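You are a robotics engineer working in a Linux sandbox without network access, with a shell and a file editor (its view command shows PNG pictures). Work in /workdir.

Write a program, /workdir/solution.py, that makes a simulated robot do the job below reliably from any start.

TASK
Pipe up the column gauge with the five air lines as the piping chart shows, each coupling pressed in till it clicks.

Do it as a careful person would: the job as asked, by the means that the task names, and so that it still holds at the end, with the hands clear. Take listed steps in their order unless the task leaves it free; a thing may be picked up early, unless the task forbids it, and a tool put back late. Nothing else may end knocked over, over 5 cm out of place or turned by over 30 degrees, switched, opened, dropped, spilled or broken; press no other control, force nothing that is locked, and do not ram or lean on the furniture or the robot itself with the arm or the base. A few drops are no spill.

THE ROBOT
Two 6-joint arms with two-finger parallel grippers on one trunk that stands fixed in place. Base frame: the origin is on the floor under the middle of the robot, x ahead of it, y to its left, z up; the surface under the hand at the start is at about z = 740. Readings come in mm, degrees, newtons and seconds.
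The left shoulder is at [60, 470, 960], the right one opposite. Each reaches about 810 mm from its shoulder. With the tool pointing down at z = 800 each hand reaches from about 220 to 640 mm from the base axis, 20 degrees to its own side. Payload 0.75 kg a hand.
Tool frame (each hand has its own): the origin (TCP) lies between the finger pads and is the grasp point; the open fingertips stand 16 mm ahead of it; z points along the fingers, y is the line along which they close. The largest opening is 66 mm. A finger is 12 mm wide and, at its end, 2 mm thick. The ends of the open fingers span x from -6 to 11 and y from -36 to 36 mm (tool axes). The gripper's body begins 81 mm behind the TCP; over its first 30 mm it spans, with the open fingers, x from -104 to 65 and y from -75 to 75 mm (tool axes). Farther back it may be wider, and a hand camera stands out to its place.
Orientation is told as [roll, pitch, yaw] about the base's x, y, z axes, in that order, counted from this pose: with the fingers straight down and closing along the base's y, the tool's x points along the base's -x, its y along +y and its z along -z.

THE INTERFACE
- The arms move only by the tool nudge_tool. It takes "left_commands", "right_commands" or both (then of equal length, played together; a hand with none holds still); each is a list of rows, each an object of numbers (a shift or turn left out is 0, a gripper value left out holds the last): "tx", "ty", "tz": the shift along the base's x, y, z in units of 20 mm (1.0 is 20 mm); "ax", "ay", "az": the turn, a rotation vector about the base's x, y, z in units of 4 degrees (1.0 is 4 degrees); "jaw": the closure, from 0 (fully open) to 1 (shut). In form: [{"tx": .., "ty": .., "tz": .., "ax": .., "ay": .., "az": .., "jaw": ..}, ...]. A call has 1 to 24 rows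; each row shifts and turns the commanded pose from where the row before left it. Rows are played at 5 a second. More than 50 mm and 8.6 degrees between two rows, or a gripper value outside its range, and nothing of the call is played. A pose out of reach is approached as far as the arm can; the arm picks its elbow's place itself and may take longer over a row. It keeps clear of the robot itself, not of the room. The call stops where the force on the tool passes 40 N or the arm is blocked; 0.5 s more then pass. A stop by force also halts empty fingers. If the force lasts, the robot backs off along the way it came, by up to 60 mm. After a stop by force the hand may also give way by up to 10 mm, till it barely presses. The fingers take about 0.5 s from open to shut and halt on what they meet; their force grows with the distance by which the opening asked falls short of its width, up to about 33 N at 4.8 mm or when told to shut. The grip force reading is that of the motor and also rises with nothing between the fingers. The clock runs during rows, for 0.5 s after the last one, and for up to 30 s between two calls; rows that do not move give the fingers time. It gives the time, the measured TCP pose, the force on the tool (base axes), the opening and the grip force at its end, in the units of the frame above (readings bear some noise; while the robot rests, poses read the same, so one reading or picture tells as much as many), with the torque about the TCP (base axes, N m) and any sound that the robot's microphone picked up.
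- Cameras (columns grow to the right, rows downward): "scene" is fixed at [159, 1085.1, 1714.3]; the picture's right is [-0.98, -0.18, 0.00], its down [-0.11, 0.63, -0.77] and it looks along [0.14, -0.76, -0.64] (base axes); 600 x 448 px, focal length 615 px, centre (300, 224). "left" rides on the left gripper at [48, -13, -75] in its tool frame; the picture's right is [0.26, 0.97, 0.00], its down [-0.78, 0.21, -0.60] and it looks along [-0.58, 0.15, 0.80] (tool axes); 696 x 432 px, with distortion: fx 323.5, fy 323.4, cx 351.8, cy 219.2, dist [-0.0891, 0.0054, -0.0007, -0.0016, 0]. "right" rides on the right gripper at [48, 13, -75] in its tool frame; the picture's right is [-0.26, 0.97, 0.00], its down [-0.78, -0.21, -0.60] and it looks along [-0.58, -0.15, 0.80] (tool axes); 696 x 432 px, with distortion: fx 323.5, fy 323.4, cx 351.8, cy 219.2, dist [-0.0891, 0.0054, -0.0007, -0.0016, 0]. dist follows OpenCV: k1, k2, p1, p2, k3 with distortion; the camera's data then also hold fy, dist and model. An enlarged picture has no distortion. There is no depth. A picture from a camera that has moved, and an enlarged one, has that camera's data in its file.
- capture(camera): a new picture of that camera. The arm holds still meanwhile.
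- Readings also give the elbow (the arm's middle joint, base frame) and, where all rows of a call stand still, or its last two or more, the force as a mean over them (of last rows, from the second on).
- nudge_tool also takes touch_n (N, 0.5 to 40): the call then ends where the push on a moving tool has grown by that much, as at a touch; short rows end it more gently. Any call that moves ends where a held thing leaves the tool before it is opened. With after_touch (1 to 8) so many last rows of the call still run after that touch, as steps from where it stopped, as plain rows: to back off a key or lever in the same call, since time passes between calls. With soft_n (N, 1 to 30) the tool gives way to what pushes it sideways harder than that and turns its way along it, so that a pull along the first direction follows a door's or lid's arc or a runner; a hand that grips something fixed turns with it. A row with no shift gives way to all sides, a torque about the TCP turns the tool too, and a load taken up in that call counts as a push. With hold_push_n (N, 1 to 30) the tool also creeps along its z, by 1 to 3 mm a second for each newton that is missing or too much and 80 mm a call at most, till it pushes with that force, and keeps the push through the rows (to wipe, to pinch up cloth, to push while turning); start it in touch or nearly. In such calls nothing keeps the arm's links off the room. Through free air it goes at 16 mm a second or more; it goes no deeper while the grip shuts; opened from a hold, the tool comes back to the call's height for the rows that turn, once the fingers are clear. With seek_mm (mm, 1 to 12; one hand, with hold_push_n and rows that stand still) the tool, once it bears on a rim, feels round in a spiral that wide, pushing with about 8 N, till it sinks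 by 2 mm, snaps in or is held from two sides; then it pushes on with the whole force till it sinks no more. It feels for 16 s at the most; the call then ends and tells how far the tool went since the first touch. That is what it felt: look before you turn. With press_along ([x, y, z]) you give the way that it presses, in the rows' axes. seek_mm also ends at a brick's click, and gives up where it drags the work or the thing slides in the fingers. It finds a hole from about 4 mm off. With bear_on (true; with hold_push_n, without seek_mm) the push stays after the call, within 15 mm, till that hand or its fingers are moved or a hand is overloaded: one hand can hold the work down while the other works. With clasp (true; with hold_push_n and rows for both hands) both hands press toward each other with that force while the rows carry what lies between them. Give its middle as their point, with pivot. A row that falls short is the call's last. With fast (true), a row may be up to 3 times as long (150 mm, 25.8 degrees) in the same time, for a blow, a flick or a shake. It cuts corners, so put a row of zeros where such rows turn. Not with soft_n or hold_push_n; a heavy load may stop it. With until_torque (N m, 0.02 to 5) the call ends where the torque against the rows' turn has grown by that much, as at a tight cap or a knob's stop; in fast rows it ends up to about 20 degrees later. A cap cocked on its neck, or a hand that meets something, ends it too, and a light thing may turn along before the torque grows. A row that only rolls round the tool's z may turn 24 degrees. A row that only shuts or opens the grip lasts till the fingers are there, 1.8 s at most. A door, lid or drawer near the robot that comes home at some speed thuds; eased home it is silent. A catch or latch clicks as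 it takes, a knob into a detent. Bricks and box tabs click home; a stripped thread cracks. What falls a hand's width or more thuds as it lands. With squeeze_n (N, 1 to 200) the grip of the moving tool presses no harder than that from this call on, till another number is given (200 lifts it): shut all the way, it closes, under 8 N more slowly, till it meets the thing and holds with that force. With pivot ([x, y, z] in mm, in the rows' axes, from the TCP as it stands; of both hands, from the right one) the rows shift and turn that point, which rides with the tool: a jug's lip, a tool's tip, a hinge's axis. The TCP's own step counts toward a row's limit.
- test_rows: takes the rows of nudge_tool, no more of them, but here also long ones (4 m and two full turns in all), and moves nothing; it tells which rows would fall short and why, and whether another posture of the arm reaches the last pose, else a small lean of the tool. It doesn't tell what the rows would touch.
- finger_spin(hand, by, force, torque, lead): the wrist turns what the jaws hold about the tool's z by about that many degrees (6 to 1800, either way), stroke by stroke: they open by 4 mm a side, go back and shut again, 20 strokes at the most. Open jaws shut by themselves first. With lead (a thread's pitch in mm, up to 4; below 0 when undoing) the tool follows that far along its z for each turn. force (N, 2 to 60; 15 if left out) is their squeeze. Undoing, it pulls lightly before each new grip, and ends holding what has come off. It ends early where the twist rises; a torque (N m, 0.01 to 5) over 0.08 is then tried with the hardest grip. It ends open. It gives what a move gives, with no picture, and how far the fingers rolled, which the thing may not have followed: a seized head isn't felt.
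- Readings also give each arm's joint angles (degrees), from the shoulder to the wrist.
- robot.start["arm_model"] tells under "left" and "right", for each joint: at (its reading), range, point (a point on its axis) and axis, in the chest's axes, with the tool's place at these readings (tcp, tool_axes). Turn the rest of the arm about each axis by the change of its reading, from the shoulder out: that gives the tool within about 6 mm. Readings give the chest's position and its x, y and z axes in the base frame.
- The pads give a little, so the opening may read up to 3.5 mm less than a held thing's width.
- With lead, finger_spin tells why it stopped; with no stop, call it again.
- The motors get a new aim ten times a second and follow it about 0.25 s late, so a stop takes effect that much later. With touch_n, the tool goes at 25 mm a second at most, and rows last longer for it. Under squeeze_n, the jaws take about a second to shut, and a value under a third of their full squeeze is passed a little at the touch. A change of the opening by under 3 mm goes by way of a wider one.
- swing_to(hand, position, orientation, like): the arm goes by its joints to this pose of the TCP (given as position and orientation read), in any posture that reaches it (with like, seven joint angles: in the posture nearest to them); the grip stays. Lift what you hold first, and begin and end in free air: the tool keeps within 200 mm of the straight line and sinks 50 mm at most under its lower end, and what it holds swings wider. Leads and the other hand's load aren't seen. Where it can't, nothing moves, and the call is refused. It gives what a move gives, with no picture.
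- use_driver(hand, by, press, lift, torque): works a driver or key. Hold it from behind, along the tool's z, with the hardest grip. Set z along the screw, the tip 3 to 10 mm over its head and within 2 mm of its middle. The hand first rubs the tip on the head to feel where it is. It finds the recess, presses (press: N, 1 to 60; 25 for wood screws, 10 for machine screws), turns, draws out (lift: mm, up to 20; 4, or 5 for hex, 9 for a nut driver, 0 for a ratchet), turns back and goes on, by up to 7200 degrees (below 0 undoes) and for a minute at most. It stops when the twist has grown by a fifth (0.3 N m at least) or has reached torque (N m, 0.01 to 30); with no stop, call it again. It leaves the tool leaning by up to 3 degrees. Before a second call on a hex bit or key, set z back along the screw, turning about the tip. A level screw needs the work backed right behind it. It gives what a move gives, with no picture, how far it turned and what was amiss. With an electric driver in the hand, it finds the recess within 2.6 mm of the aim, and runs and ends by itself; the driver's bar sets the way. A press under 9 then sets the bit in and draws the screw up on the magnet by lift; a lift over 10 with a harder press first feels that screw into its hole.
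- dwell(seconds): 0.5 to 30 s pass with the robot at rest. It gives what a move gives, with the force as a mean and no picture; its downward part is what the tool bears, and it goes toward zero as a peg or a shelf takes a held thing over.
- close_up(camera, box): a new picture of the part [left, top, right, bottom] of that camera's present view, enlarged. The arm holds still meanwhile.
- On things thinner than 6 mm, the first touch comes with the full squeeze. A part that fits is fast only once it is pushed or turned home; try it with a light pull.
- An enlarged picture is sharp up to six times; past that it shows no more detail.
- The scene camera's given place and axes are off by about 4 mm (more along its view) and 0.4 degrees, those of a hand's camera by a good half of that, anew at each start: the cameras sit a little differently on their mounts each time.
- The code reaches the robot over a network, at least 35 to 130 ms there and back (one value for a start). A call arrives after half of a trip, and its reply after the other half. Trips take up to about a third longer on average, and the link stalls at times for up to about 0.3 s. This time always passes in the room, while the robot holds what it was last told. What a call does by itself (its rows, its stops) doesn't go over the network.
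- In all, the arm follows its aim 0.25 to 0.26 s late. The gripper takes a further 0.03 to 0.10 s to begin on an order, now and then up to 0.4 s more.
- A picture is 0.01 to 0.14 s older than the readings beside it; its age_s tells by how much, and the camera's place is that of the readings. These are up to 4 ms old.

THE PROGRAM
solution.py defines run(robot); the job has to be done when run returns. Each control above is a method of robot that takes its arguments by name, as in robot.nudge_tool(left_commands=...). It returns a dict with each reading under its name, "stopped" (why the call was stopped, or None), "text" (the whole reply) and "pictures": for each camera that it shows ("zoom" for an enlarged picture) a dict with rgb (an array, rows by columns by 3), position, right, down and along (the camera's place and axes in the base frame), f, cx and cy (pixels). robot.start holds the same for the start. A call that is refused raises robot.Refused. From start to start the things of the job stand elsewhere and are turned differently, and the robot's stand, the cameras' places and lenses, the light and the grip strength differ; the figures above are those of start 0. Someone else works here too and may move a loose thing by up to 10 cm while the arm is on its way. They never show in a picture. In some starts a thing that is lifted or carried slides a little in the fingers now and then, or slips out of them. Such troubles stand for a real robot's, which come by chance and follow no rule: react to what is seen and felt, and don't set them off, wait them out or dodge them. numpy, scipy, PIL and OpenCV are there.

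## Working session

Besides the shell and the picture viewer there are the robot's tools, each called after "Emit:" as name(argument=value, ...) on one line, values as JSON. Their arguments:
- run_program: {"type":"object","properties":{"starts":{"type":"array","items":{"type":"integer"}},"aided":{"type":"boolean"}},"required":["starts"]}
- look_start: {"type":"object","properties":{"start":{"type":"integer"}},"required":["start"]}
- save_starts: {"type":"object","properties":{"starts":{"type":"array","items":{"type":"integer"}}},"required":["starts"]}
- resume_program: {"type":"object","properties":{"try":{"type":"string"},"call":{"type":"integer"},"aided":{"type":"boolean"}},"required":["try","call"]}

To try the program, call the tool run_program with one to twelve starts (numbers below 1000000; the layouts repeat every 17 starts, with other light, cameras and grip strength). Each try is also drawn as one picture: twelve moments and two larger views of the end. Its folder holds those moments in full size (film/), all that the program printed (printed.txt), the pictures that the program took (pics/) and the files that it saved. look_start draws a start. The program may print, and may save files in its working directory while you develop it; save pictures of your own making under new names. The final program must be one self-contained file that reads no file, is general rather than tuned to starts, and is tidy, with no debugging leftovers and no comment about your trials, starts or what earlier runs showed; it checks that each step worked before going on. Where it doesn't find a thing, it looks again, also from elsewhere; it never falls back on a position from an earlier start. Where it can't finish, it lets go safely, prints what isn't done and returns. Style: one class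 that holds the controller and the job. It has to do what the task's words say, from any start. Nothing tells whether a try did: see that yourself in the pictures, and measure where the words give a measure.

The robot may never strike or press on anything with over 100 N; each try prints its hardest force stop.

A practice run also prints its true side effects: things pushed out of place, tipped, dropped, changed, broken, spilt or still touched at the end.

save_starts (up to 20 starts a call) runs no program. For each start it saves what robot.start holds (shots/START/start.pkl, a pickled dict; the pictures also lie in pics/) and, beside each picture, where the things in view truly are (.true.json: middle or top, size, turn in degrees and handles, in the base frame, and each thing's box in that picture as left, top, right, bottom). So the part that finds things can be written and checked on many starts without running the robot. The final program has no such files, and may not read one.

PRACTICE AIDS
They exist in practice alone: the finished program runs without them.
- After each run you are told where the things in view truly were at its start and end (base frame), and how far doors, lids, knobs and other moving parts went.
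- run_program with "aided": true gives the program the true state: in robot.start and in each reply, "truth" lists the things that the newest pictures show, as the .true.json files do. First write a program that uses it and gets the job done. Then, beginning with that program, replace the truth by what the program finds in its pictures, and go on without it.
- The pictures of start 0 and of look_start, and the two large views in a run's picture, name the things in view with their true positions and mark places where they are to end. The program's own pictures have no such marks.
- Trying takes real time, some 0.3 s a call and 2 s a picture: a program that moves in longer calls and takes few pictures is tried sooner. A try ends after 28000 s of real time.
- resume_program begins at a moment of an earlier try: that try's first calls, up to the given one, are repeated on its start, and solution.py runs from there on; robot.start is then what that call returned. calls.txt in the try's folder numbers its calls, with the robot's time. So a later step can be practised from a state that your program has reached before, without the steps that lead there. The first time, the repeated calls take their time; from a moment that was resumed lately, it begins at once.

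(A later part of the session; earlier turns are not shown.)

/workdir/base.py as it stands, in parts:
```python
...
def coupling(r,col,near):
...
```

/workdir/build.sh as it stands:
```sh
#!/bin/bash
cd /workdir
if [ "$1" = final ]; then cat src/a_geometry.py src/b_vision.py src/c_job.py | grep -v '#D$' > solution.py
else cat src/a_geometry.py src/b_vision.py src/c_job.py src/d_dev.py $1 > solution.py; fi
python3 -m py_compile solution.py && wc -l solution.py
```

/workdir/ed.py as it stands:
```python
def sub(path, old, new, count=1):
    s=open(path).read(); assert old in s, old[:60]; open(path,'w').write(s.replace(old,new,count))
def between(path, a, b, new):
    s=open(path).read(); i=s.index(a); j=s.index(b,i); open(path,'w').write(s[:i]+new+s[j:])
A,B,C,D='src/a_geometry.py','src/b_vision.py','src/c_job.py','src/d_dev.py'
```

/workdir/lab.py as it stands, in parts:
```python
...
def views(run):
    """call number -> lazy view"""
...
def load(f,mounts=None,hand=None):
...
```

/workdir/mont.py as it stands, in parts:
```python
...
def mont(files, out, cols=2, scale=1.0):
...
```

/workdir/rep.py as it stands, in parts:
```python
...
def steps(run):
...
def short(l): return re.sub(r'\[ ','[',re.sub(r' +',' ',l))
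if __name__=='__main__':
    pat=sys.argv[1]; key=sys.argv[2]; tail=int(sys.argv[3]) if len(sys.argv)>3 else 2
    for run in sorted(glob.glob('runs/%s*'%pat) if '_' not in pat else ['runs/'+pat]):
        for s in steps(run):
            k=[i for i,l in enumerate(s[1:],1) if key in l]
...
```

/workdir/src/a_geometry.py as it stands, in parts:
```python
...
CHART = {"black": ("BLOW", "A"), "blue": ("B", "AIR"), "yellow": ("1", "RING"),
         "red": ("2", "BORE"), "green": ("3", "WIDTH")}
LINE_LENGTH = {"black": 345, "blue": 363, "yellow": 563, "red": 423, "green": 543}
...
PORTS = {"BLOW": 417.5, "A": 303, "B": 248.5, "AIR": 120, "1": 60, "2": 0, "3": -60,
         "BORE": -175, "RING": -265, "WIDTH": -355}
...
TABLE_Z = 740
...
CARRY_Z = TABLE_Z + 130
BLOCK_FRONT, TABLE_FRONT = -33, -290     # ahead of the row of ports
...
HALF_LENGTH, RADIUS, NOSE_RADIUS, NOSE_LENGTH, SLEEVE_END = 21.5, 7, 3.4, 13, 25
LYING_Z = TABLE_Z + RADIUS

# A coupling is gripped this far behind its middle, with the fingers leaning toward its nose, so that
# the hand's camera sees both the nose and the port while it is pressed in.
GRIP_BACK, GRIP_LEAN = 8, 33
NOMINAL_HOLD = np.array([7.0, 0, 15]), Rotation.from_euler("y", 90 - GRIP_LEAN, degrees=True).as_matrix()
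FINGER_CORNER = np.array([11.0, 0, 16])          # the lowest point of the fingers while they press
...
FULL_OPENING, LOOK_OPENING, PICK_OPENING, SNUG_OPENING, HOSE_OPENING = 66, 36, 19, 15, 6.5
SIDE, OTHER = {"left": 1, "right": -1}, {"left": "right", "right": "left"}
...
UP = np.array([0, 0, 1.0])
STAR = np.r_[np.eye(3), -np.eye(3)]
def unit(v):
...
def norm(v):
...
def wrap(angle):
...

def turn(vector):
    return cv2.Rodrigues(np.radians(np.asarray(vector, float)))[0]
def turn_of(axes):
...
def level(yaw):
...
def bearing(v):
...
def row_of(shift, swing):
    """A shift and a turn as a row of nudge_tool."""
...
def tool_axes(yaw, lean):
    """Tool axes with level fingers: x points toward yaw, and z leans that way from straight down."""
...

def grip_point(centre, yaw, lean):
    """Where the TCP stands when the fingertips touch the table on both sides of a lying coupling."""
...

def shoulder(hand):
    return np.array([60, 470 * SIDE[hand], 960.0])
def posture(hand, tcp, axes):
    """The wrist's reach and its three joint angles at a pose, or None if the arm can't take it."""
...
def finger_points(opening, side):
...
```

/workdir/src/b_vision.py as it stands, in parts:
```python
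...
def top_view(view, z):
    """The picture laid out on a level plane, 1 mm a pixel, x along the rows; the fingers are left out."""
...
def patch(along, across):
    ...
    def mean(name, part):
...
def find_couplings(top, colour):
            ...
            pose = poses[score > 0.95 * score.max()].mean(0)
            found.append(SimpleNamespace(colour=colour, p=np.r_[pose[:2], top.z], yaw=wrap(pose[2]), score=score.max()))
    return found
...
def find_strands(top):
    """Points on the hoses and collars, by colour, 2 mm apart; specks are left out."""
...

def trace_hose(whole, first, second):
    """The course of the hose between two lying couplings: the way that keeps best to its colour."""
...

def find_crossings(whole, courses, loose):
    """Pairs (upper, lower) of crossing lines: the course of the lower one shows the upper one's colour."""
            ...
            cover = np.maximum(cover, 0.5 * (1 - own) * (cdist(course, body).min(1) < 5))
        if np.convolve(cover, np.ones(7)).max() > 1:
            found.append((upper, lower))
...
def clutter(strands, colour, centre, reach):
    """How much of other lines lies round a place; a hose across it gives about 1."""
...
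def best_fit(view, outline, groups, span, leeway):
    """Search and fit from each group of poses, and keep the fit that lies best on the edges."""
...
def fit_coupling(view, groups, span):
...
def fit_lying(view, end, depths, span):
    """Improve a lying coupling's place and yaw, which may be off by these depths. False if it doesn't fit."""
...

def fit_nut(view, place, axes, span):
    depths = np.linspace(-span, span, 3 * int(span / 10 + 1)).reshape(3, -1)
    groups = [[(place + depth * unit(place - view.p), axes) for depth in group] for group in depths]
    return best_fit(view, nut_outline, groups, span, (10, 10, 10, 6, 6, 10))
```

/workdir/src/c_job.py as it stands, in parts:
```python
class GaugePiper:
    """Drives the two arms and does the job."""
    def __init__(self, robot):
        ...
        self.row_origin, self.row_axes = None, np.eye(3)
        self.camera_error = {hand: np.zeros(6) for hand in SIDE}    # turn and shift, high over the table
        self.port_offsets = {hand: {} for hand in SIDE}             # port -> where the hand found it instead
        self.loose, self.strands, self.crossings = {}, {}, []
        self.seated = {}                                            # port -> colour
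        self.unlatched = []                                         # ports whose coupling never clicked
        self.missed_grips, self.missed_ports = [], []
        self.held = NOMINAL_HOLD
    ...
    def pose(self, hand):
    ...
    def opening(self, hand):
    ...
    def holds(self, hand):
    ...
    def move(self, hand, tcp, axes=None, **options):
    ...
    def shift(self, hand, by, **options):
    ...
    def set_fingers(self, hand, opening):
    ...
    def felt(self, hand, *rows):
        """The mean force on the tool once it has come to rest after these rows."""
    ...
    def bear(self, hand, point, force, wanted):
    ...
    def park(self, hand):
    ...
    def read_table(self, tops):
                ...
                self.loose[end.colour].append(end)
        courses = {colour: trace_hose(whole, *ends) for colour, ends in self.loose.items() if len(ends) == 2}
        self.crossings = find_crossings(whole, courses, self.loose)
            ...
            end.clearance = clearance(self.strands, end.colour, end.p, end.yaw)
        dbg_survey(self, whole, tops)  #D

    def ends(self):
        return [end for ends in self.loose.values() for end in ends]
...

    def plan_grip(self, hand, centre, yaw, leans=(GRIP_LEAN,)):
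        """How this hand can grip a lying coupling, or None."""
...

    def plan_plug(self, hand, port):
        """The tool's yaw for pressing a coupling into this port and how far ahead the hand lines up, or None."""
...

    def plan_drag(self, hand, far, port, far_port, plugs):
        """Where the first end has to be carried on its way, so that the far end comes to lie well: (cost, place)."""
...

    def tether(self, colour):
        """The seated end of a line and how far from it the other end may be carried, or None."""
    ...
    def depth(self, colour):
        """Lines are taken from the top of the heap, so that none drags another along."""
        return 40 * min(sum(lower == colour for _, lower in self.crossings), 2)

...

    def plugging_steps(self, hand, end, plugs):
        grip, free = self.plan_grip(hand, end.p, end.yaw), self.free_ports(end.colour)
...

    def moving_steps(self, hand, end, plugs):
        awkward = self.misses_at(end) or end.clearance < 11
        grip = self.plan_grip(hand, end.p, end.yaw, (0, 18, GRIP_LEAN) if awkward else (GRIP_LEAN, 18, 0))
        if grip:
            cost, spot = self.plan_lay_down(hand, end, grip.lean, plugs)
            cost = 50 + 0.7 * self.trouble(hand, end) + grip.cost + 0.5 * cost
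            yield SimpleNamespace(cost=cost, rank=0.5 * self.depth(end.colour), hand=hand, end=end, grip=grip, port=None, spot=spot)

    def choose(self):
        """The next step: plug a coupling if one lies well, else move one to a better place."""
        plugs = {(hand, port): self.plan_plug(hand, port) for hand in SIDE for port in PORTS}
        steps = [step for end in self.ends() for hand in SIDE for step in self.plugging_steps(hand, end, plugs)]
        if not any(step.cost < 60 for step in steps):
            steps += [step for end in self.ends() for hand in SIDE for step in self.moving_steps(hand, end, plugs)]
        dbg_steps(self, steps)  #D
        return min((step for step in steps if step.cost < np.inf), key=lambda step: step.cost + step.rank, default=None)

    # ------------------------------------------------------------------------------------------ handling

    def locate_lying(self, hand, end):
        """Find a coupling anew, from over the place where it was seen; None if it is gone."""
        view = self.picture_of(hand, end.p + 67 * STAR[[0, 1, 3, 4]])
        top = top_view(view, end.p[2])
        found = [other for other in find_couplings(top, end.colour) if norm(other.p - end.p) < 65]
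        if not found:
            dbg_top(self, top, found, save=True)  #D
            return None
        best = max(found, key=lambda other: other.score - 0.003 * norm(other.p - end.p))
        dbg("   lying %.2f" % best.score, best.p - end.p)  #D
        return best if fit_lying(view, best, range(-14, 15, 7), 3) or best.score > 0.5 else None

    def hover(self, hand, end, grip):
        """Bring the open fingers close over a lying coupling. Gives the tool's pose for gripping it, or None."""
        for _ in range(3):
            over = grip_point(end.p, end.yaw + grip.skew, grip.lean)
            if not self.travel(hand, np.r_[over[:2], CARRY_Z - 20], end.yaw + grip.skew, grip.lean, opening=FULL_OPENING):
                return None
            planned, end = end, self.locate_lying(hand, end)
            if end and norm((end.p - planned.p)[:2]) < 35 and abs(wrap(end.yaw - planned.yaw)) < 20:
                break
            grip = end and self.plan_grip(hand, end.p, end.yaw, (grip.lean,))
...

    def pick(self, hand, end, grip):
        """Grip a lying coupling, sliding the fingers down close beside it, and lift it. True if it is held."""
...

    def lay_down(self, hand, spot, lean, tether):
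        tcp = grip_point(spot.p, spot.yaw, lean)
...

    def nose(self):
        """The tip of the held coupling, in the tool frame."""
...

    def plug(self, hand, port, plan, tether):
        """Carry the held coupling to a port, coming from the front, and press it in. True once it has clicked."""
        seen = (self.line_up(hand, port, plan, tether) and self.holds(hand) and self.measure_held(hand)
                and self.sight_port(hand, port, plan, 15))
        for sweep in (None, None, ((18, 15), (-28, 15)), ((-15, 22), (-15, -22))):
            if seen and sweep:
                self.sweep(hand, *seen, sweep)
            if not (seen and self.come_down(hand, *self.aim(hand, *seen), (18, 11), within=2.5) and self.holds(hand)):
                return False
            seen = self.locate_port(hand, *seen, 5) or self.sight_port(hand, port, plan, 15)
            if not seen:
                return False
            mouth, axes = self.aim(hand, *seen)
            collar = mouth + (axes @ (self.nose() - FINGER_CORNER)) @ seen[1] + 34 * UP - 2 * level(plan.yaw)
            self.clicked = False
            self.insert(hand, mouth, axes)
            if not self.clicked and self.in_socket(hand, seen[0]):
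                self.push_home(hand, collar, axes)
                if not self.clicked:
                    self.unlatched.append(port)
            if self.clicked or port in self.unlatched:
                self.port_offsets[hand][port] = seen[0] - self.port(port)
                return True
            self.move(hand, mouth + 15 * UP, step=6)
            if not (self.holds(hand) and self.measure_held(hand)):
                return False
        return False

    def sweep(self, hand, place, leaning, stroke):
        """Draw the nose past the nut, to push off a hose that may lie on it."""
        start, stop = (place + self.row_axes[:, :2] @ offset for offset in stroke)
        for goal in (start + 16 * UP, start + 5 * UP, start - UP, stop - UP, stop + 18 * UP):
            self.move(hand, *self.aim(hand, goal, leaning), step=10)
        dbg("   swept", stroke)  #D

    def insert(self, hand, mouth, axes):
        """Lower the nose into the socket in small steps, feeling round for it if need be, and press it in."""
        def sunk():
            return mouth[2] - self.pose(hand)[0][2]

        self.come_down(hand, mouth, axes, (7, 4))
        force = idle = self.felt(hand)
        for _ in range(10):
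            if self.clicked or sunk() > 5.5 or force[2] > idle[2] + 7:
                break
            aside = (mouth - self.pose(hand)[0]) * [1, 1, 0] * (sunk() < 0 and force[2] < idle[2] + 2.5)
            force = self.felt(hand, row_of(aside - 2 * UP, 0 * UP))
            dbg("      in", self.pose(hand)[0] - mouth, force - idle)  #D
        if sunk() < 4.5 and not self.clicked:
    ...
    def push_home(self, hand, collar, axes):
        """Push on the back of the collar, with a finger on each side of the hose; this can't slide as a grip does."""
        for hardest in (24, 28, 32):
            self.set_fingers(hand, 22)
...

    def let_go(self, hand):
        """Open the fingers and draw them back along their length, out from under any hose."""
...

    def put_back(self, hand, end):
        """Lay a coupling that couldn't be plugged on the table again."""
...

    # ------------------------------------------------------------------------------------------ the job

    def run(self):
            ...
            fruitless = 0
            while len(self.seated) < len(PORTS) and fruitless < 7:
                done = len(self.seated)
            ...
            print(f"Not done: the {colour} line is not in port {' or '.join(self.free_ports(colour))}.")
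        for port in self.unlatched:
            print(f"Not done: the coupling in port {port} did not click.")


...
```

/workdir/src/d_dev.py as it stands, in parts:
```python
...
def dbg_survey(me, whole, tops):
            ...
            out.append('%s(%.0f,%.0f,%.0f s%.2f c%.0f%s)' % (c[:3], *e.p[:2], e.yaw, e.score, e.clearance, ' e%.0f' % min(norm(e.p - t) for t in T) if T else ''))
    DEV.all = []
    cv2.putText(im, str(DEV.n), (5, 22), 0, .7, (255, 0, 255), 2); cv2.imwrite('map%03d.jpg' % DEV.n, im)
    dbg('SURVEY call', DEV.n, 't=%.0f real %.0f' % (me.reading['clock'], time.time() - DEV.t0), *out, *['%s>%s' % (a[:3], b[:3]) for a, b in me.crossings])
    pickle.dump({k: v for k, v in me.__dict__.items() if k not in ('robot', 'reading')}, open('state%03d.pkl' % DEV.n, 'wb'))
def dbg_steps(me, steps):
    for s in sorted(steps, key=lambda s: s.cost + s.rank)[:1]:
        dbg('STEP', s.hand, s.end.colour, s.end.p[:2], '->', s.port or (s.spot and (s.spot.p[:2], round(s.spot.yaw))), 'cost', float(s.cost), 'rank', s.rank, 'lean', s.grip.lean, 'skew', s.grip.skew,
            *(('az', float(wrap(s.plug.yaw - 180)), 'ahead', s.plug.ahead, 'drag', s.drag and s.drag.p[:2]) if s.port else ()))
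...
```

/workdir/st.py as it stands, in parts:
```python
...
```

```bash
cd /workdir && cat > ins2.py <<'EOF'
import sys,glob,re,collections
import numpy as np
from rep import *
R=[]
vec=lambda l:[np.array(x.split(),float) for x in re.findall(r'\[(.*?)\]',l)]
for run in sorted(glob.glob('runs/%s*'%sys.argv[1])):
    for s in steps(run):
        L=[short(l) for l in s[2:]]
        k=[i for i,l in enumerate(L) if l.startswith('drift')]
        for a,b in zip(k,k[1:]+[len(L)]):
            seg=L[a:b]; I=[vec(l) for l in seg if l.startswith('in ')]
            if not I: continue
            az=np.radians(float(re.search(r'az (\S+)',s[1]).group(1))); sd=1 if 'left' in s[1] else -1
            M=np.array([[np.cos(az),np.sin(az),0],[-sd*np.sin(az),sd*np.cos(az),0],[0,0,1]])
            seek=any(l.startswith('seek') for l in seg)
            pre=[i for i in I if i[0][2]>0.7] or I[:1]
            R.append((seek,*(M@pre[-1][0]),*(M@I[-1][0]),*(M@I[-1][1]),len(I)))
R=np.array(R,float); np.set_printoptions(precision=2,suppress=True,linewidth=200)
for k in (0,1): r=R[R[:,0]==k]; print(len(r),r.mean(0)[1:],r.std(0)[1:])
for lo,hi in((-9,-.5),(-.5,0),(0,.5),(.5,1),(1,9)):
    m=(R[:,1]>=lo)&(R[:,1]<hi); m2=(R[:,2]>=lo)&(R[:,2]<hi); print(lo,hi,m.sum(),R[m,0].mean(),'|',m2.sum(),R[m2,0].mean())
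EOF
python3 ins2.py 020; python3 st.py 020_start8 25 625 | cut -c1-900;  python3 st.py 020_start3 25 | cut -c1-900
```

```text
82 [-0.16  0.17  1.42 -0.06 -0.05 -6.4  -2.89  2.35  5.11  7.21] [0.64 0.8  0.9  0.83 0.58 0.62 1.97 1.76 1.11 1.42]
36 [ 0.14 -0.23  1.36  1.   -0.89 -0.74 -3.93  2.44  7.99  5.86] [0.69 0.99 0.96 0.78 0.65 1.09 2.05 2.4  0.7  1.46]
-9 -0.5 29 0.2413793103448276 | 28 0.5357142857142857
-0.5 0 39 0.23076923076923078 | 28 0.2857142857142857
0 0.5 30 0.3333333333333333 | 22 0.22727272727272727
0.5 1 11 0.5454545454545454 | 25 0.12
1 9 9 0.4444444444444444 | 15 0.3333333333333333
t8 25 left black [275.7 52.9] -> A cost 0.7 rank 10.0 lean 33 skew 0 az 5.1 ahead 130 drag None
    fit 0.79 [-1.8 -2.3 -11.7] -1.3 | fit 0.70 [-5.3 -2.4 4.1] -0.1 | touch [1.4 -0. 3.3] True [-0.9, 1.2, 3.9] | touch [1.5 -0.2 3.3] True [-0.6, 1.1, 3.2] | width 12.6 | held 0.76 [6.9 -0.7 14.9] [0. 57.7 -0. ] | nut 1.00 [-3.4 -2.4 2.4] [1.9 -1.4 -2.9] | port off [0. -10.7 1.8] [-4.6 -1.6 1.3] | drift 0.78 [0.1 -0. -0.2] [0. -0.2 0. ] | nut 0.99 [0.4 0.1 -0.4] [1.8 -1.3 -3.4] | in [-0.2 0.1 2.6] [0.2 -0. 0.2] | in [-0.1 -0.2 -0.3] [0. 0.3 0.3] | in [0.2 -0.2 -1. ] [0. 0.1 0.3] | in [0.6 -0.6 -1.2] [-4.2 1. 4.1] | in [0.9 -0.8 -1.2] [-5.3 1.8 6.3] | in [1.5 -0.8 -1.3] [-5.2 1.8 8.8] | seek False [1.6 -0.6 -7.5] [-1.2 -0.3 1.3] | pr [0. -0.1 -0.1] [-1. 0.4 4. ] | pr [0. -0.1 -0.1] [-0.4 0.7 8.5] | pr [0. 0. -0.2] [0.8 0.3 10.4] | pr [0.2 0.1 -0.9] [1.3 0.1 14.6] | press False 4 [0.2 0.1 -0.9] [1.3 0.1 14.6] | held 0.72 [7.4 -0.8 13.1] [-0.4 63.8 0.2] | socket [-1.1 -0.8 -7.7] | top [0.5
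t8 625 left blue [337.6 130.5] -> B cost 19.7 rank 10.0 lean 33 skew 0 az 5.1 ahead 130 drag [401.8 371.4]
    fit 0.89 [0.7 1. 3.4] -1.5 | fit 0.86 [-0.5 -1.4 -0.8] 0.1 | touch [-0.1 -1.1 -2.1] False [0.1, 1.3, 0.8] | width 12.7 | held 0.65 [7.6 -0.6 15.1] [-0.6 59.4 0.3] | nut 0.99 [0.6 -1.2 2.5] [1.8 -1.7 -1.8] | port off [-0.3 -11.7 2.4] [-0.5 -0.7 1. ] | drift 0.80 [0.3 -0.1 -0.8] [0.1 -0.6 0. ] | nut 1.00 [0.4 0.7 -0.2] [1.8 -1.5 -2.8] | in [1.1 0.1 2.5] [-0.5 0.2 0.3] | in [1.2 -0.1 1.3] [0.1 -0.6 0.2] | in [0.9 -0.3 0.3] [1.1 -0.8 0.4] | in [1.1 -0.5 0.2] [0.8 -0.8 2.5] | in [1.1 -0.5 0.1] [0.8 -1.1 3.2] | in [1.6 -0.8 -0.2] [-1.9 0.6 7.2] | seek False [-0.6 -0.4 -8.9] [-0.5 0. 0.8] | pr [0. 0. 0.] [1.3 -0.7 3. ] | pr [0. 0. 0.] [0.3 1. 5. ] | pr [0. 0. -0.2] [-0.5 0.4 10. ] | pr [0.2 0.4 -1.1] [0.5 -0.4 12.8] | pr [-0.4 0.1 -3.9] [3.9 -1.8 12.1] | press True 5 [-0.4 0.1 -3.9] [3.9 -1.8 12.1]
t3 25 left black [374.9 64.6] -> A cost 0.8 rank 10.0 lean 33 skew 0 az 9.5 ahead 130 drag None
    fit 0.91 [2.7 0.3 1. ] -5.8 | fit 0.87 [-1.2 -0.2 -0.5] -0.1 | touch [0.3 -0.5 -0.9] True [-2.8, 3.7, 4.5] | width 12.8 | held 0.77 [5.3 2.1 14.8] [0.6 58. -0.4] | nut 1.00 [-0.1 3.5 1. ] [3.8 0.5 -0.5] | port off [4.5 14.4 -3.5] [0.1 1.5 -0.2] | drift 0.75 [0.1 0. -0.2] [-0.1 -0.2 -0. ] | nut 1.00 [-1. 0.8 0.9] [3.5 0.9 -0.7] | in [-0.4 2.2 1. ] [-1.8 1.6 1.4] | in [-0. -0.1 -0.6] [-3.2 2.1 2.7] | in [-0. -0.3 -0.7] [-4. 2.3 4.3] | in [0.4 -0.4 -1.1] [-8. 4.2 7.5] | seek False [-0. -0.1 -6.4] [-2.8 1.4 2. ] | pr [0. 0.1 0. ] [0.8 -1.2 4.2] | pr [-0.1 0.3 0. ] [1.3 -0.6 6.5] | pr [-0.1 0.3 -0.4] [1.3 -0.3 8.7] | pr [0.4 0.1 -1.8] [-0.9 1.2 13.1] | press False 4 [0.4 0.1 -1.8] [-0.9 1.2 13.1] | held 0.68 [5.5 2.1 14.2] [-0.2 60.1 0.1] | socket [-1. -0.1 -8.1] | top [2.5 -1.2 -4.6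] [0.7 0.1 5.2] | pr [0.6 0. -0.1] [0.7 -0.1 8.3] | pr [0.5 0.1 -0.3] [0.2 0.7 12.7] | pr [-0.1 0.3 -4.1] [
```

```bash
cd /workdir && cat > q.py <<'EOF'
from lab import *
import sys
def me_at(run,n):
    st=pickle.load(open('runs/%s/state%03d.pkl'%(run,n),'rb')); me=S.GaugePiper.__new__(S.GaugePiper); me.__dict__.update(st); return me
if __name__=='__main__':
    me=me_at('020_start11',1005); e=me.ends()[0]; print(e, me.from_row(e.p))
    for h in S.SIDE:
        for lean in (33,18,0):
            for sk in (0,180):
                tcp,ax=S.grip_point(e.p,e.yaw+sk,lean),S.tool_axes(e.yaw+sk,lean)
                print(h,lean,sk,S.posture(h,tcp,ax),S.posture(h,tcp+90*S.UP,ax) is not None,me.collides(tcp,ax))
EOF
python3 q.py
```

```text
namespace(colour='blue', p=array([449. , -32.1, 747. ]), yaw=np.float64(-136.88157894736844), score=np.float64(0.9306897077545105), clearance=np.float64(10.161554042285792)) [-87.4  39.1 -35. ]
left 33 0 None False True
left 33 180 None False False
left 18 0 None False True
left 18 180 None False False
left 0 0 None False False
left 0 180 None False False
right 33 0 None False True
right 33 180 namespace(reach=464.75700582220384, roll=-16.48567370996885, bend=np.float64(12.869553220534131), spin=-158.3101721749896) True False
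right 18 0 None False True
right 18 180 None False False
right 0 0 None False False
right 0 180 None False False
```

```bash
cd /workdir && cp -r src src_v2 && cat > e1.py <<'EOF'
from ed import *
# geometry
between(A,'def grip_point(','def shoulder(','''def grip_pose(centre, yaw, lean, skew=0):
    """The tool's pose when its fingertips touch the table on both sides of a lying coupling."""
    axes = tool_axes(yaw + skew, lean)
    drop = -min(axes[2] @ [x, 0, 16] for x in (-6, 11))
    return centre - GRIP_BACK * level(yaw) - axes[:, 2] * (drop - RADIUS) / -axes[2, 2], axes


''')
sub(A,'''LYING_Z = TABLE_Z + RADIUS
''','''LYING_Z = TABLE_Z + RADIUS
ARCH = 110                               # of a line's length goes into the arch over a seated coupling
''')
# vision
between(B,'def trace_hose(','def find_crossings(','''def hose_tips(whole, colour, known):
    """Adds to the known tips of a line, till there are two, the far points of its longest stretch on the table."""
    shown = whole.hoses[colour] > 0.6
    shown[:45] = shown[-15:] = False
    labels = cv2.connectedComponents(cv2.dilate(shown.astype(np.uint8), np.ones((9, 9))))[1] * shown
    sizes = np.bincount(labels[shown], minlength=1)
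    points = np.argwhere(labels == sizes.argmax()) + whole.corner
    while len(known) < 2 and sizes.max() > 200:
        known = known + [points[cdist(points, known or [points.mean(0)]).argmax()]]
    return known


def trace_hose(whole, colour, tips):
    """The course of a hose between two points, in pixels of the map: the way that keeps best to its colour."""
    fit = cv2.GaussianBlur(whole.hoses[colour], (0, 0), 0.8)
    cost, index = (1 + 12 * (1 - fit)**2).ravel(), np.arange(fit.size).reshape(fit.shape)
    a = np.tile(index[1:-1, 1:-1].ravel(), 4)
    b = a + np.repeat([1, fit.shape[1], fit.shape[1] - 1, fit.shape[1] + 1], len(a) // 4)
    lengths = np.repeat([1, 1, 1.41, 1.41], len(a) // 4)
    graph = csr_matrix(((cost[a] + cost[b]) * lengths, (a, b)), (fit.size, fit.size))
    node, goal = (index[tuple(np.clip(tip - whole.corner, 1, np.array(fit.shape) - 2).astype(int))] for tip in tips)
    onward = dijkstra(graph, False, goal, return_predecessors=True)[1]
    nodes = []
    while node >= 0:
        nodes.append(node)
        node = onward[node]
    return np.c_[np.unravel_index(nodes, fit.shape)]


''')
sub(B,'''        if np.convolve(cover, np.ones(7)).max() > 1:''','''        if np.convolve(cover * (course[:, 0] < len(whole.hoses[lower]) - 18), np.ones(7)).max() > 1:''')
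between(B,'def fit_nut(','    depths = np','''def fit_nut(view, place, axes, span):
    """Fit a nut near a place; if it fits badly, try also with glare taken for brass."""
''')
sub(B,'''    return best_fit(view, nut_outline, groups, span, (10, 10, 10, 6, 6, 10))''','''    fits = []
    for rgb in (view.rgb, np.where(view.rgb.min(2, keepdims=True) > 215, np.uint8([255, 225, 130]), view.rgb)):
        fits.append(best_fit(variant(view, rgb=rgb), nut_outline, groups, span, (10, 10, 10, 6, 6, 10)))
        if fits[0].share > 0.75:
            break
    return max(fits, key=lambda fit: fit.share)''')
sub(A,'''def turn(vector):''','''def variant(thing, **changes):
    return SimpleNamespace(**{**vars(thing), **changes})


def turn(vector):''')
sub(B,'''yaw=wrap(pose[2]), score=score.max()))''','''yaw=wrap(pose[2]), score=score.max(), tail=0))''')
# survey
between(C,'        courses = {colour: trace_hose','        dbg_survey','''        self.read_hoses(whole)
''')
sub(C,'''    def ends(self):''','''    def read_hoses(self, whole):
        """Follow each unfinished line, and see which lies on which and how much room each coupling has."""
        courses = {}
        for colour in filter(self.free_ports, CHART):
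            tips = [self.port(port)[:2] for port in CHART[colour] if port in self.seated]
            tips = hose_tips(whole, colour, tips + [(end.p - 17 * level(end.yaw))[:2] for end in self.loose[colour]])
            if len(tips) == 2:
                courses[colour] = trace_hose(whole, colour, tips)
        self.crossings = find_crossings(whole, courses, self.loose)
        self.courses = {colour: course + whole.corner for colour, course in courses.items()}
        self.strands = find_strands(whole)
        for colour, course in self.courses.items():
            self.strands[colour] = self.strands[colour][cdist(self.strands[colour], course).min(1) < 7]
        if "black" not in courses:
            self.strands["black"] = np.zeros((0, 2))
        for end in self.ends():
            body = end.p[:2] + patch(range(-20, 10, 2), (-6, -2, 2, 6)) @ turn([0, 0, -end.yaw])[:2, :2]
            self.strands[end.colour] = np.r_[self.strands[end.colour], body]
        for end in self.ends():
            end.clearance = clearance(self.strands, end.colour, end.p, end.yaw)

    def ends(self):''')
sub(C,'self.loose, self.strands, self.crossings = {}, {}, []','self.loose, self.courses, self.strands, self.crossings = {}, {}, {}, []')
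sub(C,'''        self.unlatched = []                                         # ports whose coupling never clicked
''','''        self.moves = {colour: [] for colour in CHART}               # where it was laid since it was last plugged
''')
# planning
between(C,'    def plan_grip(','    def plan_plug(','''    def plan_grip(self, hand, centre, yaw, lean=GRIP_LEAN, skews=(0, 6, -6, 12, -12)):
        """How this hand can grip a lying coupling, or None."""
        for skew in skews:
            tcp, axes = grip_pose(centre, yaw, lean, skew)
            low, high = posture(hand, tcp, axes), posture(hand, tcp + 90 * UP, axes)
            if low and high and abs(low.spin - high.spin) < 50 and not self.collides(tcp, axes):
                cost = abs(wrap(2 * skew)) / 2 + 0.4 * max(low.reach - 560, 0) + max(15 - min(low.bend, high.bend), 0)
                return SimpleNamespace(skew=skew, lean=lean, cost=cost)
        return None

''')
between(C,'    def plan_drag(','    def tether(','''    def prospect(self, colour, place, port, far_port, plugs):
        """How well the far end will lie once the first is in its port: the hose turns it and pushes it outward."""
        out = (place - self.port(port)) * [1, 1, 0]
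        pushed = self.port(port) + unit(out) * (LINE_LENGTH[colour] - ARCH)
        brink = norm(out) < LINE_LENGTH[colour] - 150 and self.from_row(pushed)[0] < TABLE_FRONT + 25
        return min(self.readiness(place, bearing(out), [far_port], plugs), 40) + 80 * brink

    def plan_drag(self, hand, far, port, far_port, plugs):
        """Where the first end has to be carried on its way, so that the far end comes to lie well: (cost, place)."""
        length = LINE_LENGTH[far.colour]
        best = (np.inf, None)
        if norm((far.p - self.port(port))[:2]) < length - 60:
            best = (0.6 * self.prospect(far.colour, far.p, port, far_port, plugs), None)
        span = np.sqrt(length**2 - (CARRY_Z - LYING_Z)**2)
        for spot in self.spots():
            pull = norm(far.p - spot) - span
            lands, yaw = spot + span * unit(far.p - spot), bearing(far.p - spot)
            if pull < 20 or norm((lands - self.port(port))[:2]) > length - 90 or self.from_row(lands)[0] > -85:
                continue
            way = spot + (CARRY_Z - LYING_Z) * UP
            if 8 + pull / 25 < best[0] and posture(hand, way, tool_axes(yaw + 180, 0)):
                cost = (8 + pull / 25 + 0.6 * self.prospect(far.colour, lands, port, far_port, plugs)
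                        + 4 * min(clutter(self.strands, far.colour, lands, 30), 4)
                        + 0.03 * max(self.from_row(way)[0] + 170, 0))
                best = min(best, (cost, SimpleNamespace(p=way, yaw=yaw + 180)), key=lambda pair: pair[0])
        return best

    def plan_lay_down(self, hand, end, grip, plugs):
        """A clear place to which this hand can move a coupling and from which it can be plugged: (cost, place)."""
        free, tether = self.free_ports(end.colour), self.tether(end.colour)
        others = [other.p for other in self.loose[end.colour] if other is not end]
        source = tether[0] if tether else others[0] if others else end.p - 300 * level(end.yaw)
        best = (np.inf, None)
        for spot in self.spots():
            if norm(spot - end.p) < 45 + end.tail or tether and norm(spot - source) > tether[1] - 30:
                continue
            cost = (norm(spot - end.p) / 40 + 0.05 * max(min(norm(spot - self.port(port)) for port in free) - 200, 0)
                    + 15 * sum(norm(spot - tried) < 50 for tried in self.moves[end.colour])
                    + 0.2 * max(TABLE_FRONT + min(end.tail, 120) - self.from_row(spot)[0], 0))
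            if tether:
                cost += 0.15 * max(tether[1] - ARCH - norm(spot - source), 0)
            natural = bearing(spot - source)
            for twist in (0, 30, -30, 60, -60):
                held = spot - end.tail * level(natural + twist)
                ahead = self.from_row(held)[0]
                if cost + abs(twist) / 10 > best[0] or not TABLE_FRONT + 30 < ahead < BLOCK_FRONT - 40:
                    continue
                there = self.plan_grip(hand, held, natural + twist, grip.lean, [grip.skew])
                if there:
                    ready = [min(self.readiness(spot, natural + twist / 3 + swing, free, plugs), 70) for swing in (-18, 18)]
                    total = (cost + abs(twist) / 10 + there.cost + np.mean(ready)
                             + 8 * min(clutter(self.strands, end.colour, spot, 35), 6))
                    place = SimpleNamespace(p=spot, held=held, yaw=natural + twist)
                    best = min(best, (total, place), key=lambda pair: pair[0])
                    break
        return best

''')
sub(C,'''        return 40 * min(sum(lower == colour for _, lower in self.crossings), 2)''','''        return (45 if len(self.free_ports(colour)) == 2 else 80) * min(sum(lower == colour for _, lower in self.crossings), 2)''')
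sub(C,'''    def plugging_steps(self, hand, end, plugs):''','''    def plugging_steps(self, hand, end, plugs):''')
between(C,'    def moving_steps(','    # ------------------------------------------------------------------------------------------ handling','''    def moving_steps(self, hand, end, plugs):
        """A coupling may be moved with any grip; among other lines or after a miss an upright one is surest."""
        upright = self.misses_at(end) or end.clearance < 11 or end.tail
        leans = (0, 18, GRIP_LEAN, -15) if upright else (GRIP_LEAN, 18, 0, -15)
        for about in (0, 180):
            grips = (self.plan_grip(hand, end.p, end.yaw, lean, about + np.array([0, 10, -10])) for lean in leans)
            grip = next(filter(None, grips), None)
            if grip:
                cost, spot = self.plan_lay_down(hand, end, grip, plugs)
                cost = 45 + 0.7 * self.trouble(hand, end) + grip.cost + 0.5 * cost + about / 20
                rank = 0.5 * self.depth(end.colour) + 15 * len(self.moves[end.colour])
                yield SimpleNamespace(cost=cost, rank=rank, hand=hand, end=end, grip=grip, port=None, spot=spot)

    def hose_grips(self, colour):
        """Places on a hose by which its far end can be fetched; each stands in for a coupling with that tail."""
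        course = self.courses.get(colour, np.zeros((0, 2)))
        start = ARCH + 20 if self.tether(colour) else 17
        for k in range(len(course) - 25, 10, -25):
            along = start + np.linalg.norm(np.diff(course[:k:5], axis=0), axis=1).sum()
            p, yaw = np.r_[course[k], LYING_Z], bearing(course[k + 10] - course[k - 10])
            tail = max(LINE_LENGTH[colour] - along, 40)
            if TABLE_FRONT + 20 < self.from_row(p)[0] < BLOCK_FRONT - 30 and along > 2 * start and tail < 260:
                yield SimpleNamespace(colour=colour, p=p, yaw=yaw, tail=tail, score=0.5 - tail / 800,
                                      clearance=clearance(self.strands, colour, p, yaw) - 4)

    def choose(self):
        """The next step: plug a coupling that lies well, else move one to a better place, if need be by its hose."""
        plugs = {(hand, port): self.plan_plug(hand, port) for hand in SIDE for port in PORTS}

        def steps_of(kind, ends):
            return [step for end in ends for hand in SIDE for step in kind(hand, end, plugs) if step.cost < np.inf]

        steps = steps_of(self.plugging_steps, self.ends())
        if not any(step.cost + self.depth(step.end.colour) < 45 for step in steps):
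            steps += steps_of(self.moving_steps, self.ends())
            for colour in CHART:
                usable = {id(step.end) for step in steps if step.end.colour == colour and len(self.misses_at(step.end)) < 3}
                if len(usable) < min(len(self.free_ports(colour)), 1):
                    steps += steps_of(self.moving_steps, self.hose_grips(colour))
        dbg_steps(self, steps)  #D
        return min(steps, key=lambda step: step.cost + step.rank, default=None)

''')
# handling
between(C,'    def hover(','    def pick(','''    def approach(self, hand, end, grip):
        over = grip_pose(end.p, end.yaw, grip.lean, grip.skew)[0]
        return self.travel(hand, np.r_[over[:2], CARRY_Z - 20], end.yaw + grip.skew, grip.lean, opening=FULL_OPENING)

    def hover(self, hand, end, grip):
        """Bring the open fingers close over a lying coupling. Gives the tool's pose for gripping it, or None."""
        for _ in range(3):
            if not self.approach(hand, end, grip):
                return None
            planned, end = end, self.locate_lying(hand, end)
            if end and norm((end.p - planned.p)[:2]) < 35 and abs(wrap(end.yaw - planned.yaw)) < 20:
                break
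            if not (end and self.plan_grip(hand, end.p, end.yaw, grip.lean, [grip.skew])):
                return None
        tcp, axes = grip_pose(end.p, end.yaw, grip.lean, grip.skew)
        self.move(hand, tcp + 55 * UP, axes, opening=LOOK_OPENING)
        if not self.come_down(hand, tcp, axes, (35, 22), within=2.5):
            return None
        view = self.picture_of(hand, end.p + 34 * STAR[[0, 1, 3, 4]])
        if not fit_lying(view, end, (-4, 0, 4), 8):
            fit_lying(view, end, (-10, -5, 0, 5, 10), 17)
        return grip_pose(end.p, end.yaw, grip.lean, grip.skew)

''')
between(C,'    def lay_down(','    def nose(','''    def pick_hose(self, hand, end, grip):
        """Grip a hose where it lies on the table, and lift it. True if it is held."""
        if not self.approach(hand, end, grip):
            return False
        place = end.p
        for height in (45, 30):
            top = top_view(self.picture_of(hand, place + 45 * STAR[[0, 1, 3, 4]]), TABLE_Z + 3)
            points = find_strands(top)[end.colour]
            dbg_top(self, top, [], save=True)  #D
            if len(points) < 10:
                return False
            nearest = points[cdist(points, [place[:2]]).argmin()]
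            place = np.r_[points[cdist(points, [nearest])[:, 0] < 8].mean(0), LYING_Z]
            tcp, axes = grip_pose(place, end.yaw, grip.lean, grip.skew)
            dbg("   hose", place - end.p)  #D
            if norm(place - end.p) > 40 or not self.come_down(hand, tcp, axes, (height + 10, height), within=2):
                return False
        self.set_fingers(hand, 24)
        self.come_down(hand, tcp, axes, (18,), touch_n=10)
        for touch in (6, 9):
            self.move(hand, tcp - 18 * UP, axes, step=5, touch_n=touch)
            dbg("   touch", self.pose(hand)[0] - tcp, self.reading["stopped"] is not None, self.reading[hand + "_contact_force"])  #D
        self.set_fingers(hand, 0)
        dbg("   width", self.opening(hand))  #D
        return self.opening(hand) > 1 and self.rise(hand, CARRY_Z + 20, step=15) and self.opening(hand) > 1

    def lay_down(self, hand, spot, grip, tether):
        tcp, axes = grip_pose(spot.held, spot.yaw, grip.lean, grip.skew)
        if self.travel(hand, np.r_[tcp[:2], CARRY_Z], spot.yaw + grip.skew, grip.lean, tether, step=30):
            self.move(hand, tcp + 25 * UP, axes, step=20)
            self.move(hand, tcp - 10 * UP, step=5, touch_n=6)

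    def measure_held(self, hand):
        """See how the coupling sits in the fingers. False if it can't be pressed in like that."""
        tcp, axes = self.pose(hand)
        nominal, middle = NOMINAL_HOLD[1], np.array([0, 0, 11.6])
        frame = np.r_[middle + 31 * nominal[:, 2] + 9 * STAR, middle - 4 * nominal[:, 2] + 7 * STAR]
        view = self.picture_of(hand, tcp + frame @ axes.T)
        swivels = [view.axes @ nominal @ turn([0, swivel, 0]) for swivel in range(-18, 19, 6)]
        fits = []
        for back in (GRIP_BACK, 0):
            groups = [[(view.tcp + view.axes @ [0, 0, z] + back * R[:, 2], R) for R in swivels] for z in range(5, 18, 3)]
            fits.append(fit_coupling(view, groups, 7))
            if fits[0].share > 0.6:
                break
        fit = max(fits, key=lambda fit: fit.share)
        held = (fit.p - view.tcp) @ view.axes, view.axes.T @ fit.R
        dbg("   held %.2f" % fit.share, held[0], turn_of(held[1]))  #D
        if fit.share > 0.45:
            self.held = held
        return fit.share > 0.5 and norm(turn_of(nominal.T @ held[1])) < 18

''')
between(C,'    def plug(','    def insert(','''    def plug(self, hand, port, plan, tether):
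        """Carry the held coupling to a port, coming from the front, and press it in. True once it has clicked."""
        for _ in range(3):
            if not (self.line_up(hand, port, plan, tether) and self.holds(hand)):
                return False
            seen = self.measure_held(hand) and self.sight_port(hand, port, plan, 15)
            if seen:
                break
            self.missed_ports.append((port, hand, plan.yaw))
            self.rise(hand, TABLE_Z + 115)
            plan = self.plan_plug(hand, port)
        for sweep in (0, 1, -1, 1):
            if seen and sweep:
                self.sweep(hand, *seen, sweep * SIDE[hand])
            if not (seen and self.come_down(hand, *self.aim(hand, *seen), (18, 11), within=2.5) and self.holds(hand)):
                return False
            seen = self.locate_port(hand, *seen, 5) or self.sight_port(hand, port, plan, 15)
            if not seen:
                return False
            mouth, axes = self.aim(hand, *seen)
            collar = mouth + (axes @ (self.nose() - FINGER_CORNER)) @ seen[1] + 34 * UP - 2 * level(plan.yaw)
            self.clicked = False
            self.insert(hand, mouth, axes)
            if not self.clicked and self.in_socket(hand, seen[0]):
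                self.push_home(hand, collar, axes)
                if not self.clicked:
                    self.grip_again(hand, mouth - 9 * UP, axes)
            if self.clicked:
                self.port_offsets[hand][port] = seen[0] - self.port(port)
                return True
            self.move(hand, mouth + 20 * UP, step=6)
            if not (self.holds(hand) and self.measure_held(hand)):
                return False
        return False

    def sweep(self, hand, place, leaning, side):
        """Draw the nose past the nut, toward the front and then across, to push off a hose that may lie on it."""
        for stroke in ([(16, 19), (-38, 19)], [(-19, 26), (-19, -26)]):
            start, stop = place + (np.array(stroke) * [1, side]) @ self.row_axes[:, :2].T
            self.come_down(hand, *self.aim(hand, start, leaning), (18, 6, -3), within=2, touch_n=12)
            self.move(hand, *self.aim(hand, stop - 3 * UP, leaning), step=8)
            self.shift(hand, 22 * UP, step=10)
        dbg("   swept", side)  #D
        dbg_scene(self, place)  #D

''')
sub(C,'''        for _ in range(10):
            if self.clicked or sunk() > 5.5 or force[2] > idle[2] + 7:
                break
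            aside = (mouth - self.pose(hand)[0]) * [1, 1, 0] * (sunk() < 0 and force[2] < idle[2] + 2.5)
            force = self.felt(hand, row_of(aside - 2 * UP, 0 * UP))
''','''        for _ in range(12):
            if self.clicked or sunk() > 5.5 or force[2] > idle[2] + 7:
                break
            if force[2] < idle[2] + 2.5:
                aside = (mouth - self.pose(hand)[0]) * [1, 1, 0] * (sunk() < 0)
                force = self.felt(hand, row_of(aside - 2 * UP, 0 * UP))
            else:
                force = self.bear(hand, self.nose(), force, np.r_[idle[:2], force[2] + 2])
''')
sub(C,'''        mouth, axes = self.aim(hand, *seen)
            collar''','''        mouth, axes = self.aim(hand, *seen)
            collar''')
sub(C,'for hardest in (24, 28, 32):','for hardest in (24, 30):')
between(C,'    def let_go(','        """Open','''    def grip_again(self, hand, tcp, axes):
        """Take hold of a coupling that stands in its socket unlatched."""
        self.set_fingers(hand, 26)
        self.come_down(hand, tcp, axes, (14, 6, 0), within=1.5)
        self.set_fingers(hand, 0)
        dbg("   again", self.opening(hand))  #D

    def let_go(self, hand):
''')
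between(C,'    def put_back(','    # ------------------------------------------------------------------------------------------ the job','''    def put_back(self, hand, end, grip):
        """Lay a coupling that couldn't be plugged on the table again."""
        self.rise(hand, TABLE_Z + 115)
        ahead = self.from_row(self.pose(hand)[0])[0]
        self.shift(hand, -self.row_axes[:, 0] * max(ahead + 100, 0), step=25)
        if self.holds(hand):
            plugs = {(other, port): self.plan_plug(other, port) for other in SIDE for port in CHART[end.colour]}
            spot = self.plan_lay_down(hand, end, grip, plugs)[1] or variant(end, held=end.p)
            self.lay_down(hand, spot, grip, self.tether(end.colour))

    def carry_out(self, step):
        hand, end, tether = step.hand, step.end, self.tether(step.end.colour)
        self.park(OTHER[hand])
        if not (self.pick_hose if end.tail else self.pick)(hand, end, step.grip):
            dbg("  PICK FAILED")  #D
            self.missed_grips.append((end.colour, end.p, hand))
        elif step.port is None:
            self.moves[end.colour].append(step.spot.p)
            self.lay_down(hand, step.spot, step.grip, tether and (tether[0], tether[1] - end.tail))
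        else:
            if step.drag:
                self.travel(hand, step.drag.p, step.drag.yaw, 0, step=25)
            if self.holds(hand) and self.plug(hand, step.port, step.plug, tether):
                self.seated[step.port], self.moves[end.colour] = end.colour, []
            else:
                dbg("  PLUG FAILED", self.opening(hand))  #D
                dbg_scene(self, self.port(step.port))  #D
                self.missed_ports.append((step.port, hand, step.plug.yaw))
                self.put_back(hand, end, step.grip)
        self.let_go(hand)

''')
sub(C,'fruitless < 7','fruitless < 10')
sub(C,'''        for port in self.unlatched:
            print(f"Not done: the coupling in port {port} did not click.")
''','')
sub(D,"'lean', s.grip.lean, 'skew', s.grip.skew,","'lean', s.grip.lean, 'skew', s.grip.skew, 'tail', round(s.end.tail),")
sub(D,"    DEV.all = []\n","    DEV.all = []\n    for c, course in me.courses.items():\n        for p in course[::12]: cv2.circle(im, px(p + [8, 0]), 1, (255, 0, 255), -1)\n")
EOF
python3 e1.py && ./build.sh && cat > k.py <<'EOF'
from lab import *
from mont import mont
import time,sys,os
# k.py 020s1:397 ... : re-read the table and choose, offline
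os.chdir('v'); maps=[]
def redo(run,n):
    st=pickle.load(open(run+'/state%03d.pkl'%n,'rb')); V=views(run); tops=[]
    me=S.GaugePiper.__new__(S.GaugePiper); me.moves={c:[] for c in S.CHART}; me.__dict__.update(st); me.reading={'clock':0}
    for k,c in enumerate([c for c in V if c<=n][-8:]):
        hand='left' if k%4<2 else 'right'; v=load(V[c],st['mount'],hand); e=st['camera_error'][hand]; off,mt=st['mount'][hand]
        v.tcp=v.tcp+e[3:]; v.R=S.turn(e[:3])@v.R; v.axes=v.R@mt.T; v.p=v.tcp+v.axes@off; v.fingers=[v.tcp+S.finger_points(0,s)@v.axes.T for s in(1,-1)]
        tops.append(S.top_view(v,747))
    return me,tops
if __name__=='__main__':
  for a in sys.argv[1:]:
    run,*ns=a.split(':'); run='../runs/'+run.replace('s','_start')
    for n in map(int,ns):
        me,tops=redo(run,n); S.DEV.n=n; S.dbg=lambda *a:print(*[('%.0f'%x if isinstance(x,float) else x) for x in a],end=' ') if a[0]=='STEP' else 0
        print(run[-2:],n,end=' '); t=time.time(); me.read_table(tops); t1=time.time(); me.choose(); print('%.1f %.1f'%(t1-t,time.time()-t1),['%s>%s'%(a[:3],b[:3]) for a,b in me.crossings],[round(e.clearance) for e in me.ends()])
        maps.append(cv2.imread('map%03d.jpg'%S.DEV.n))
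  mont(maps,'m.jpg',2,.75)
EOF
python3 k.py 020s1:339:455:744 020s2:426:817 020s3:542:745 020s11:379:573:1005 020s12:33:368:510:795
```

```text
1468 solution.py
t1 339 STEP left red [363.3  22.5] -> 2 cost 49 rank 10 lean 33 skew 0 tail 0 az 0 ahead 130 drag None 2.1 0.2 ['red>gre'] [30, 30, 30, 30, 30]
t1 455 STEP left black [364.6 479.2] -> (array([340.9, 428.2]), 167) cost 49 rank 0 lean 18 skew 0 tail 0 1.2 0.7 ['red>gre'] [30, 30]
t1 744 STEP right red [299.1  61.3] -> (array([ 341.2, -131.8]), -135) cost 60 rank 0 lean -15 skew 0 tail 70 0.5 0.4 [] []
t2 426 STEP right blue [ 368.8 -432.3] -> AIR cost 31 rank 18 lean 33 skew 0 tail 0 az 30 ahead 130 drag None 2.2 0.2 [] [30, 30, 30, 30, 30]
t2 817 STEP right red [239.1 -26.4] -> (array([ 278.8, -188.9]), -141) cost 58 rank 0 lean 18 skew 0 tail 57 0.5 0.5 [] []
t3 542 STEP right blue [ 367.3 -425.5] -> AIR cost 28 rank 35 lean 33 skew 0 tail 0 az 14 ahead 130 drag None 1.5 0.1 [] [30, 22, 30, 30]
t3 745 STEP right blue [ 358.3 -472.3] -> AIR cost 28 rank 19 lean 33 skew 0 tail 0 az 14 ahead 130 drag None 0.8 0.2 [] [30, 30]
11 379 STEP left black [423.5 418. ] -> (array([320.2, 356.8]), 150) cost 48 rank 0 lean 0 skew 0 tail 0 2.1 1.0 ['blu>red', 'yel>blu', 'red>yel'] [30, 30, 30, 30, 30, 30]
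11 573 STEP right yellow [385.5  42.4] -> 1 cost 2 rank 31 lean 33 skew 0 tail 0 az 1 ahead 130 drag None 2.1 0.1 ['yel>blu'] [30, 30, 10, 30, 30]
11 1005 STEP right blue [449.  -32.1] -> (array([325.3,  36.9]), -146) cost 47 rank 0 lean -15 skew 0 tail 0 0.5 0.2 [] [30]
12 33 STEP left black [285.9  69.6] -> A cost 3 rank 10 lean 33 skew 0 tail 0 az 5 ahead 130 drag None 3.2 0.2 ['blu>red', 'red>gre'] [30, 30, 30, 8, 30, 30, 30, 12, 30, 30]
12 368 STEP right blue [ 382.6 -367. ] -> (array([326.8, 126.1]), 101) cost 53 rank 0 lean 33 skew 0 tail 0 1.7 1.0 ['blu>red', 'red>gre'] [30, 10, 30, 12, 30, 30]
12 510 STEP left red [357.4 120.4] -> (array([291.8,  86.2]), 133) cost 48 rank 0 lean 18 skew 0 tail 0 1.3 0.7 ['red>blu'] [30, 13, 30]
12 795 STEP left red [387.6 210.1] -> (array([326.8, 126.1]), -179) cost 49 rank 0 lean 18 skew 0 tail 0 0.7 0.3 [] [30]
```

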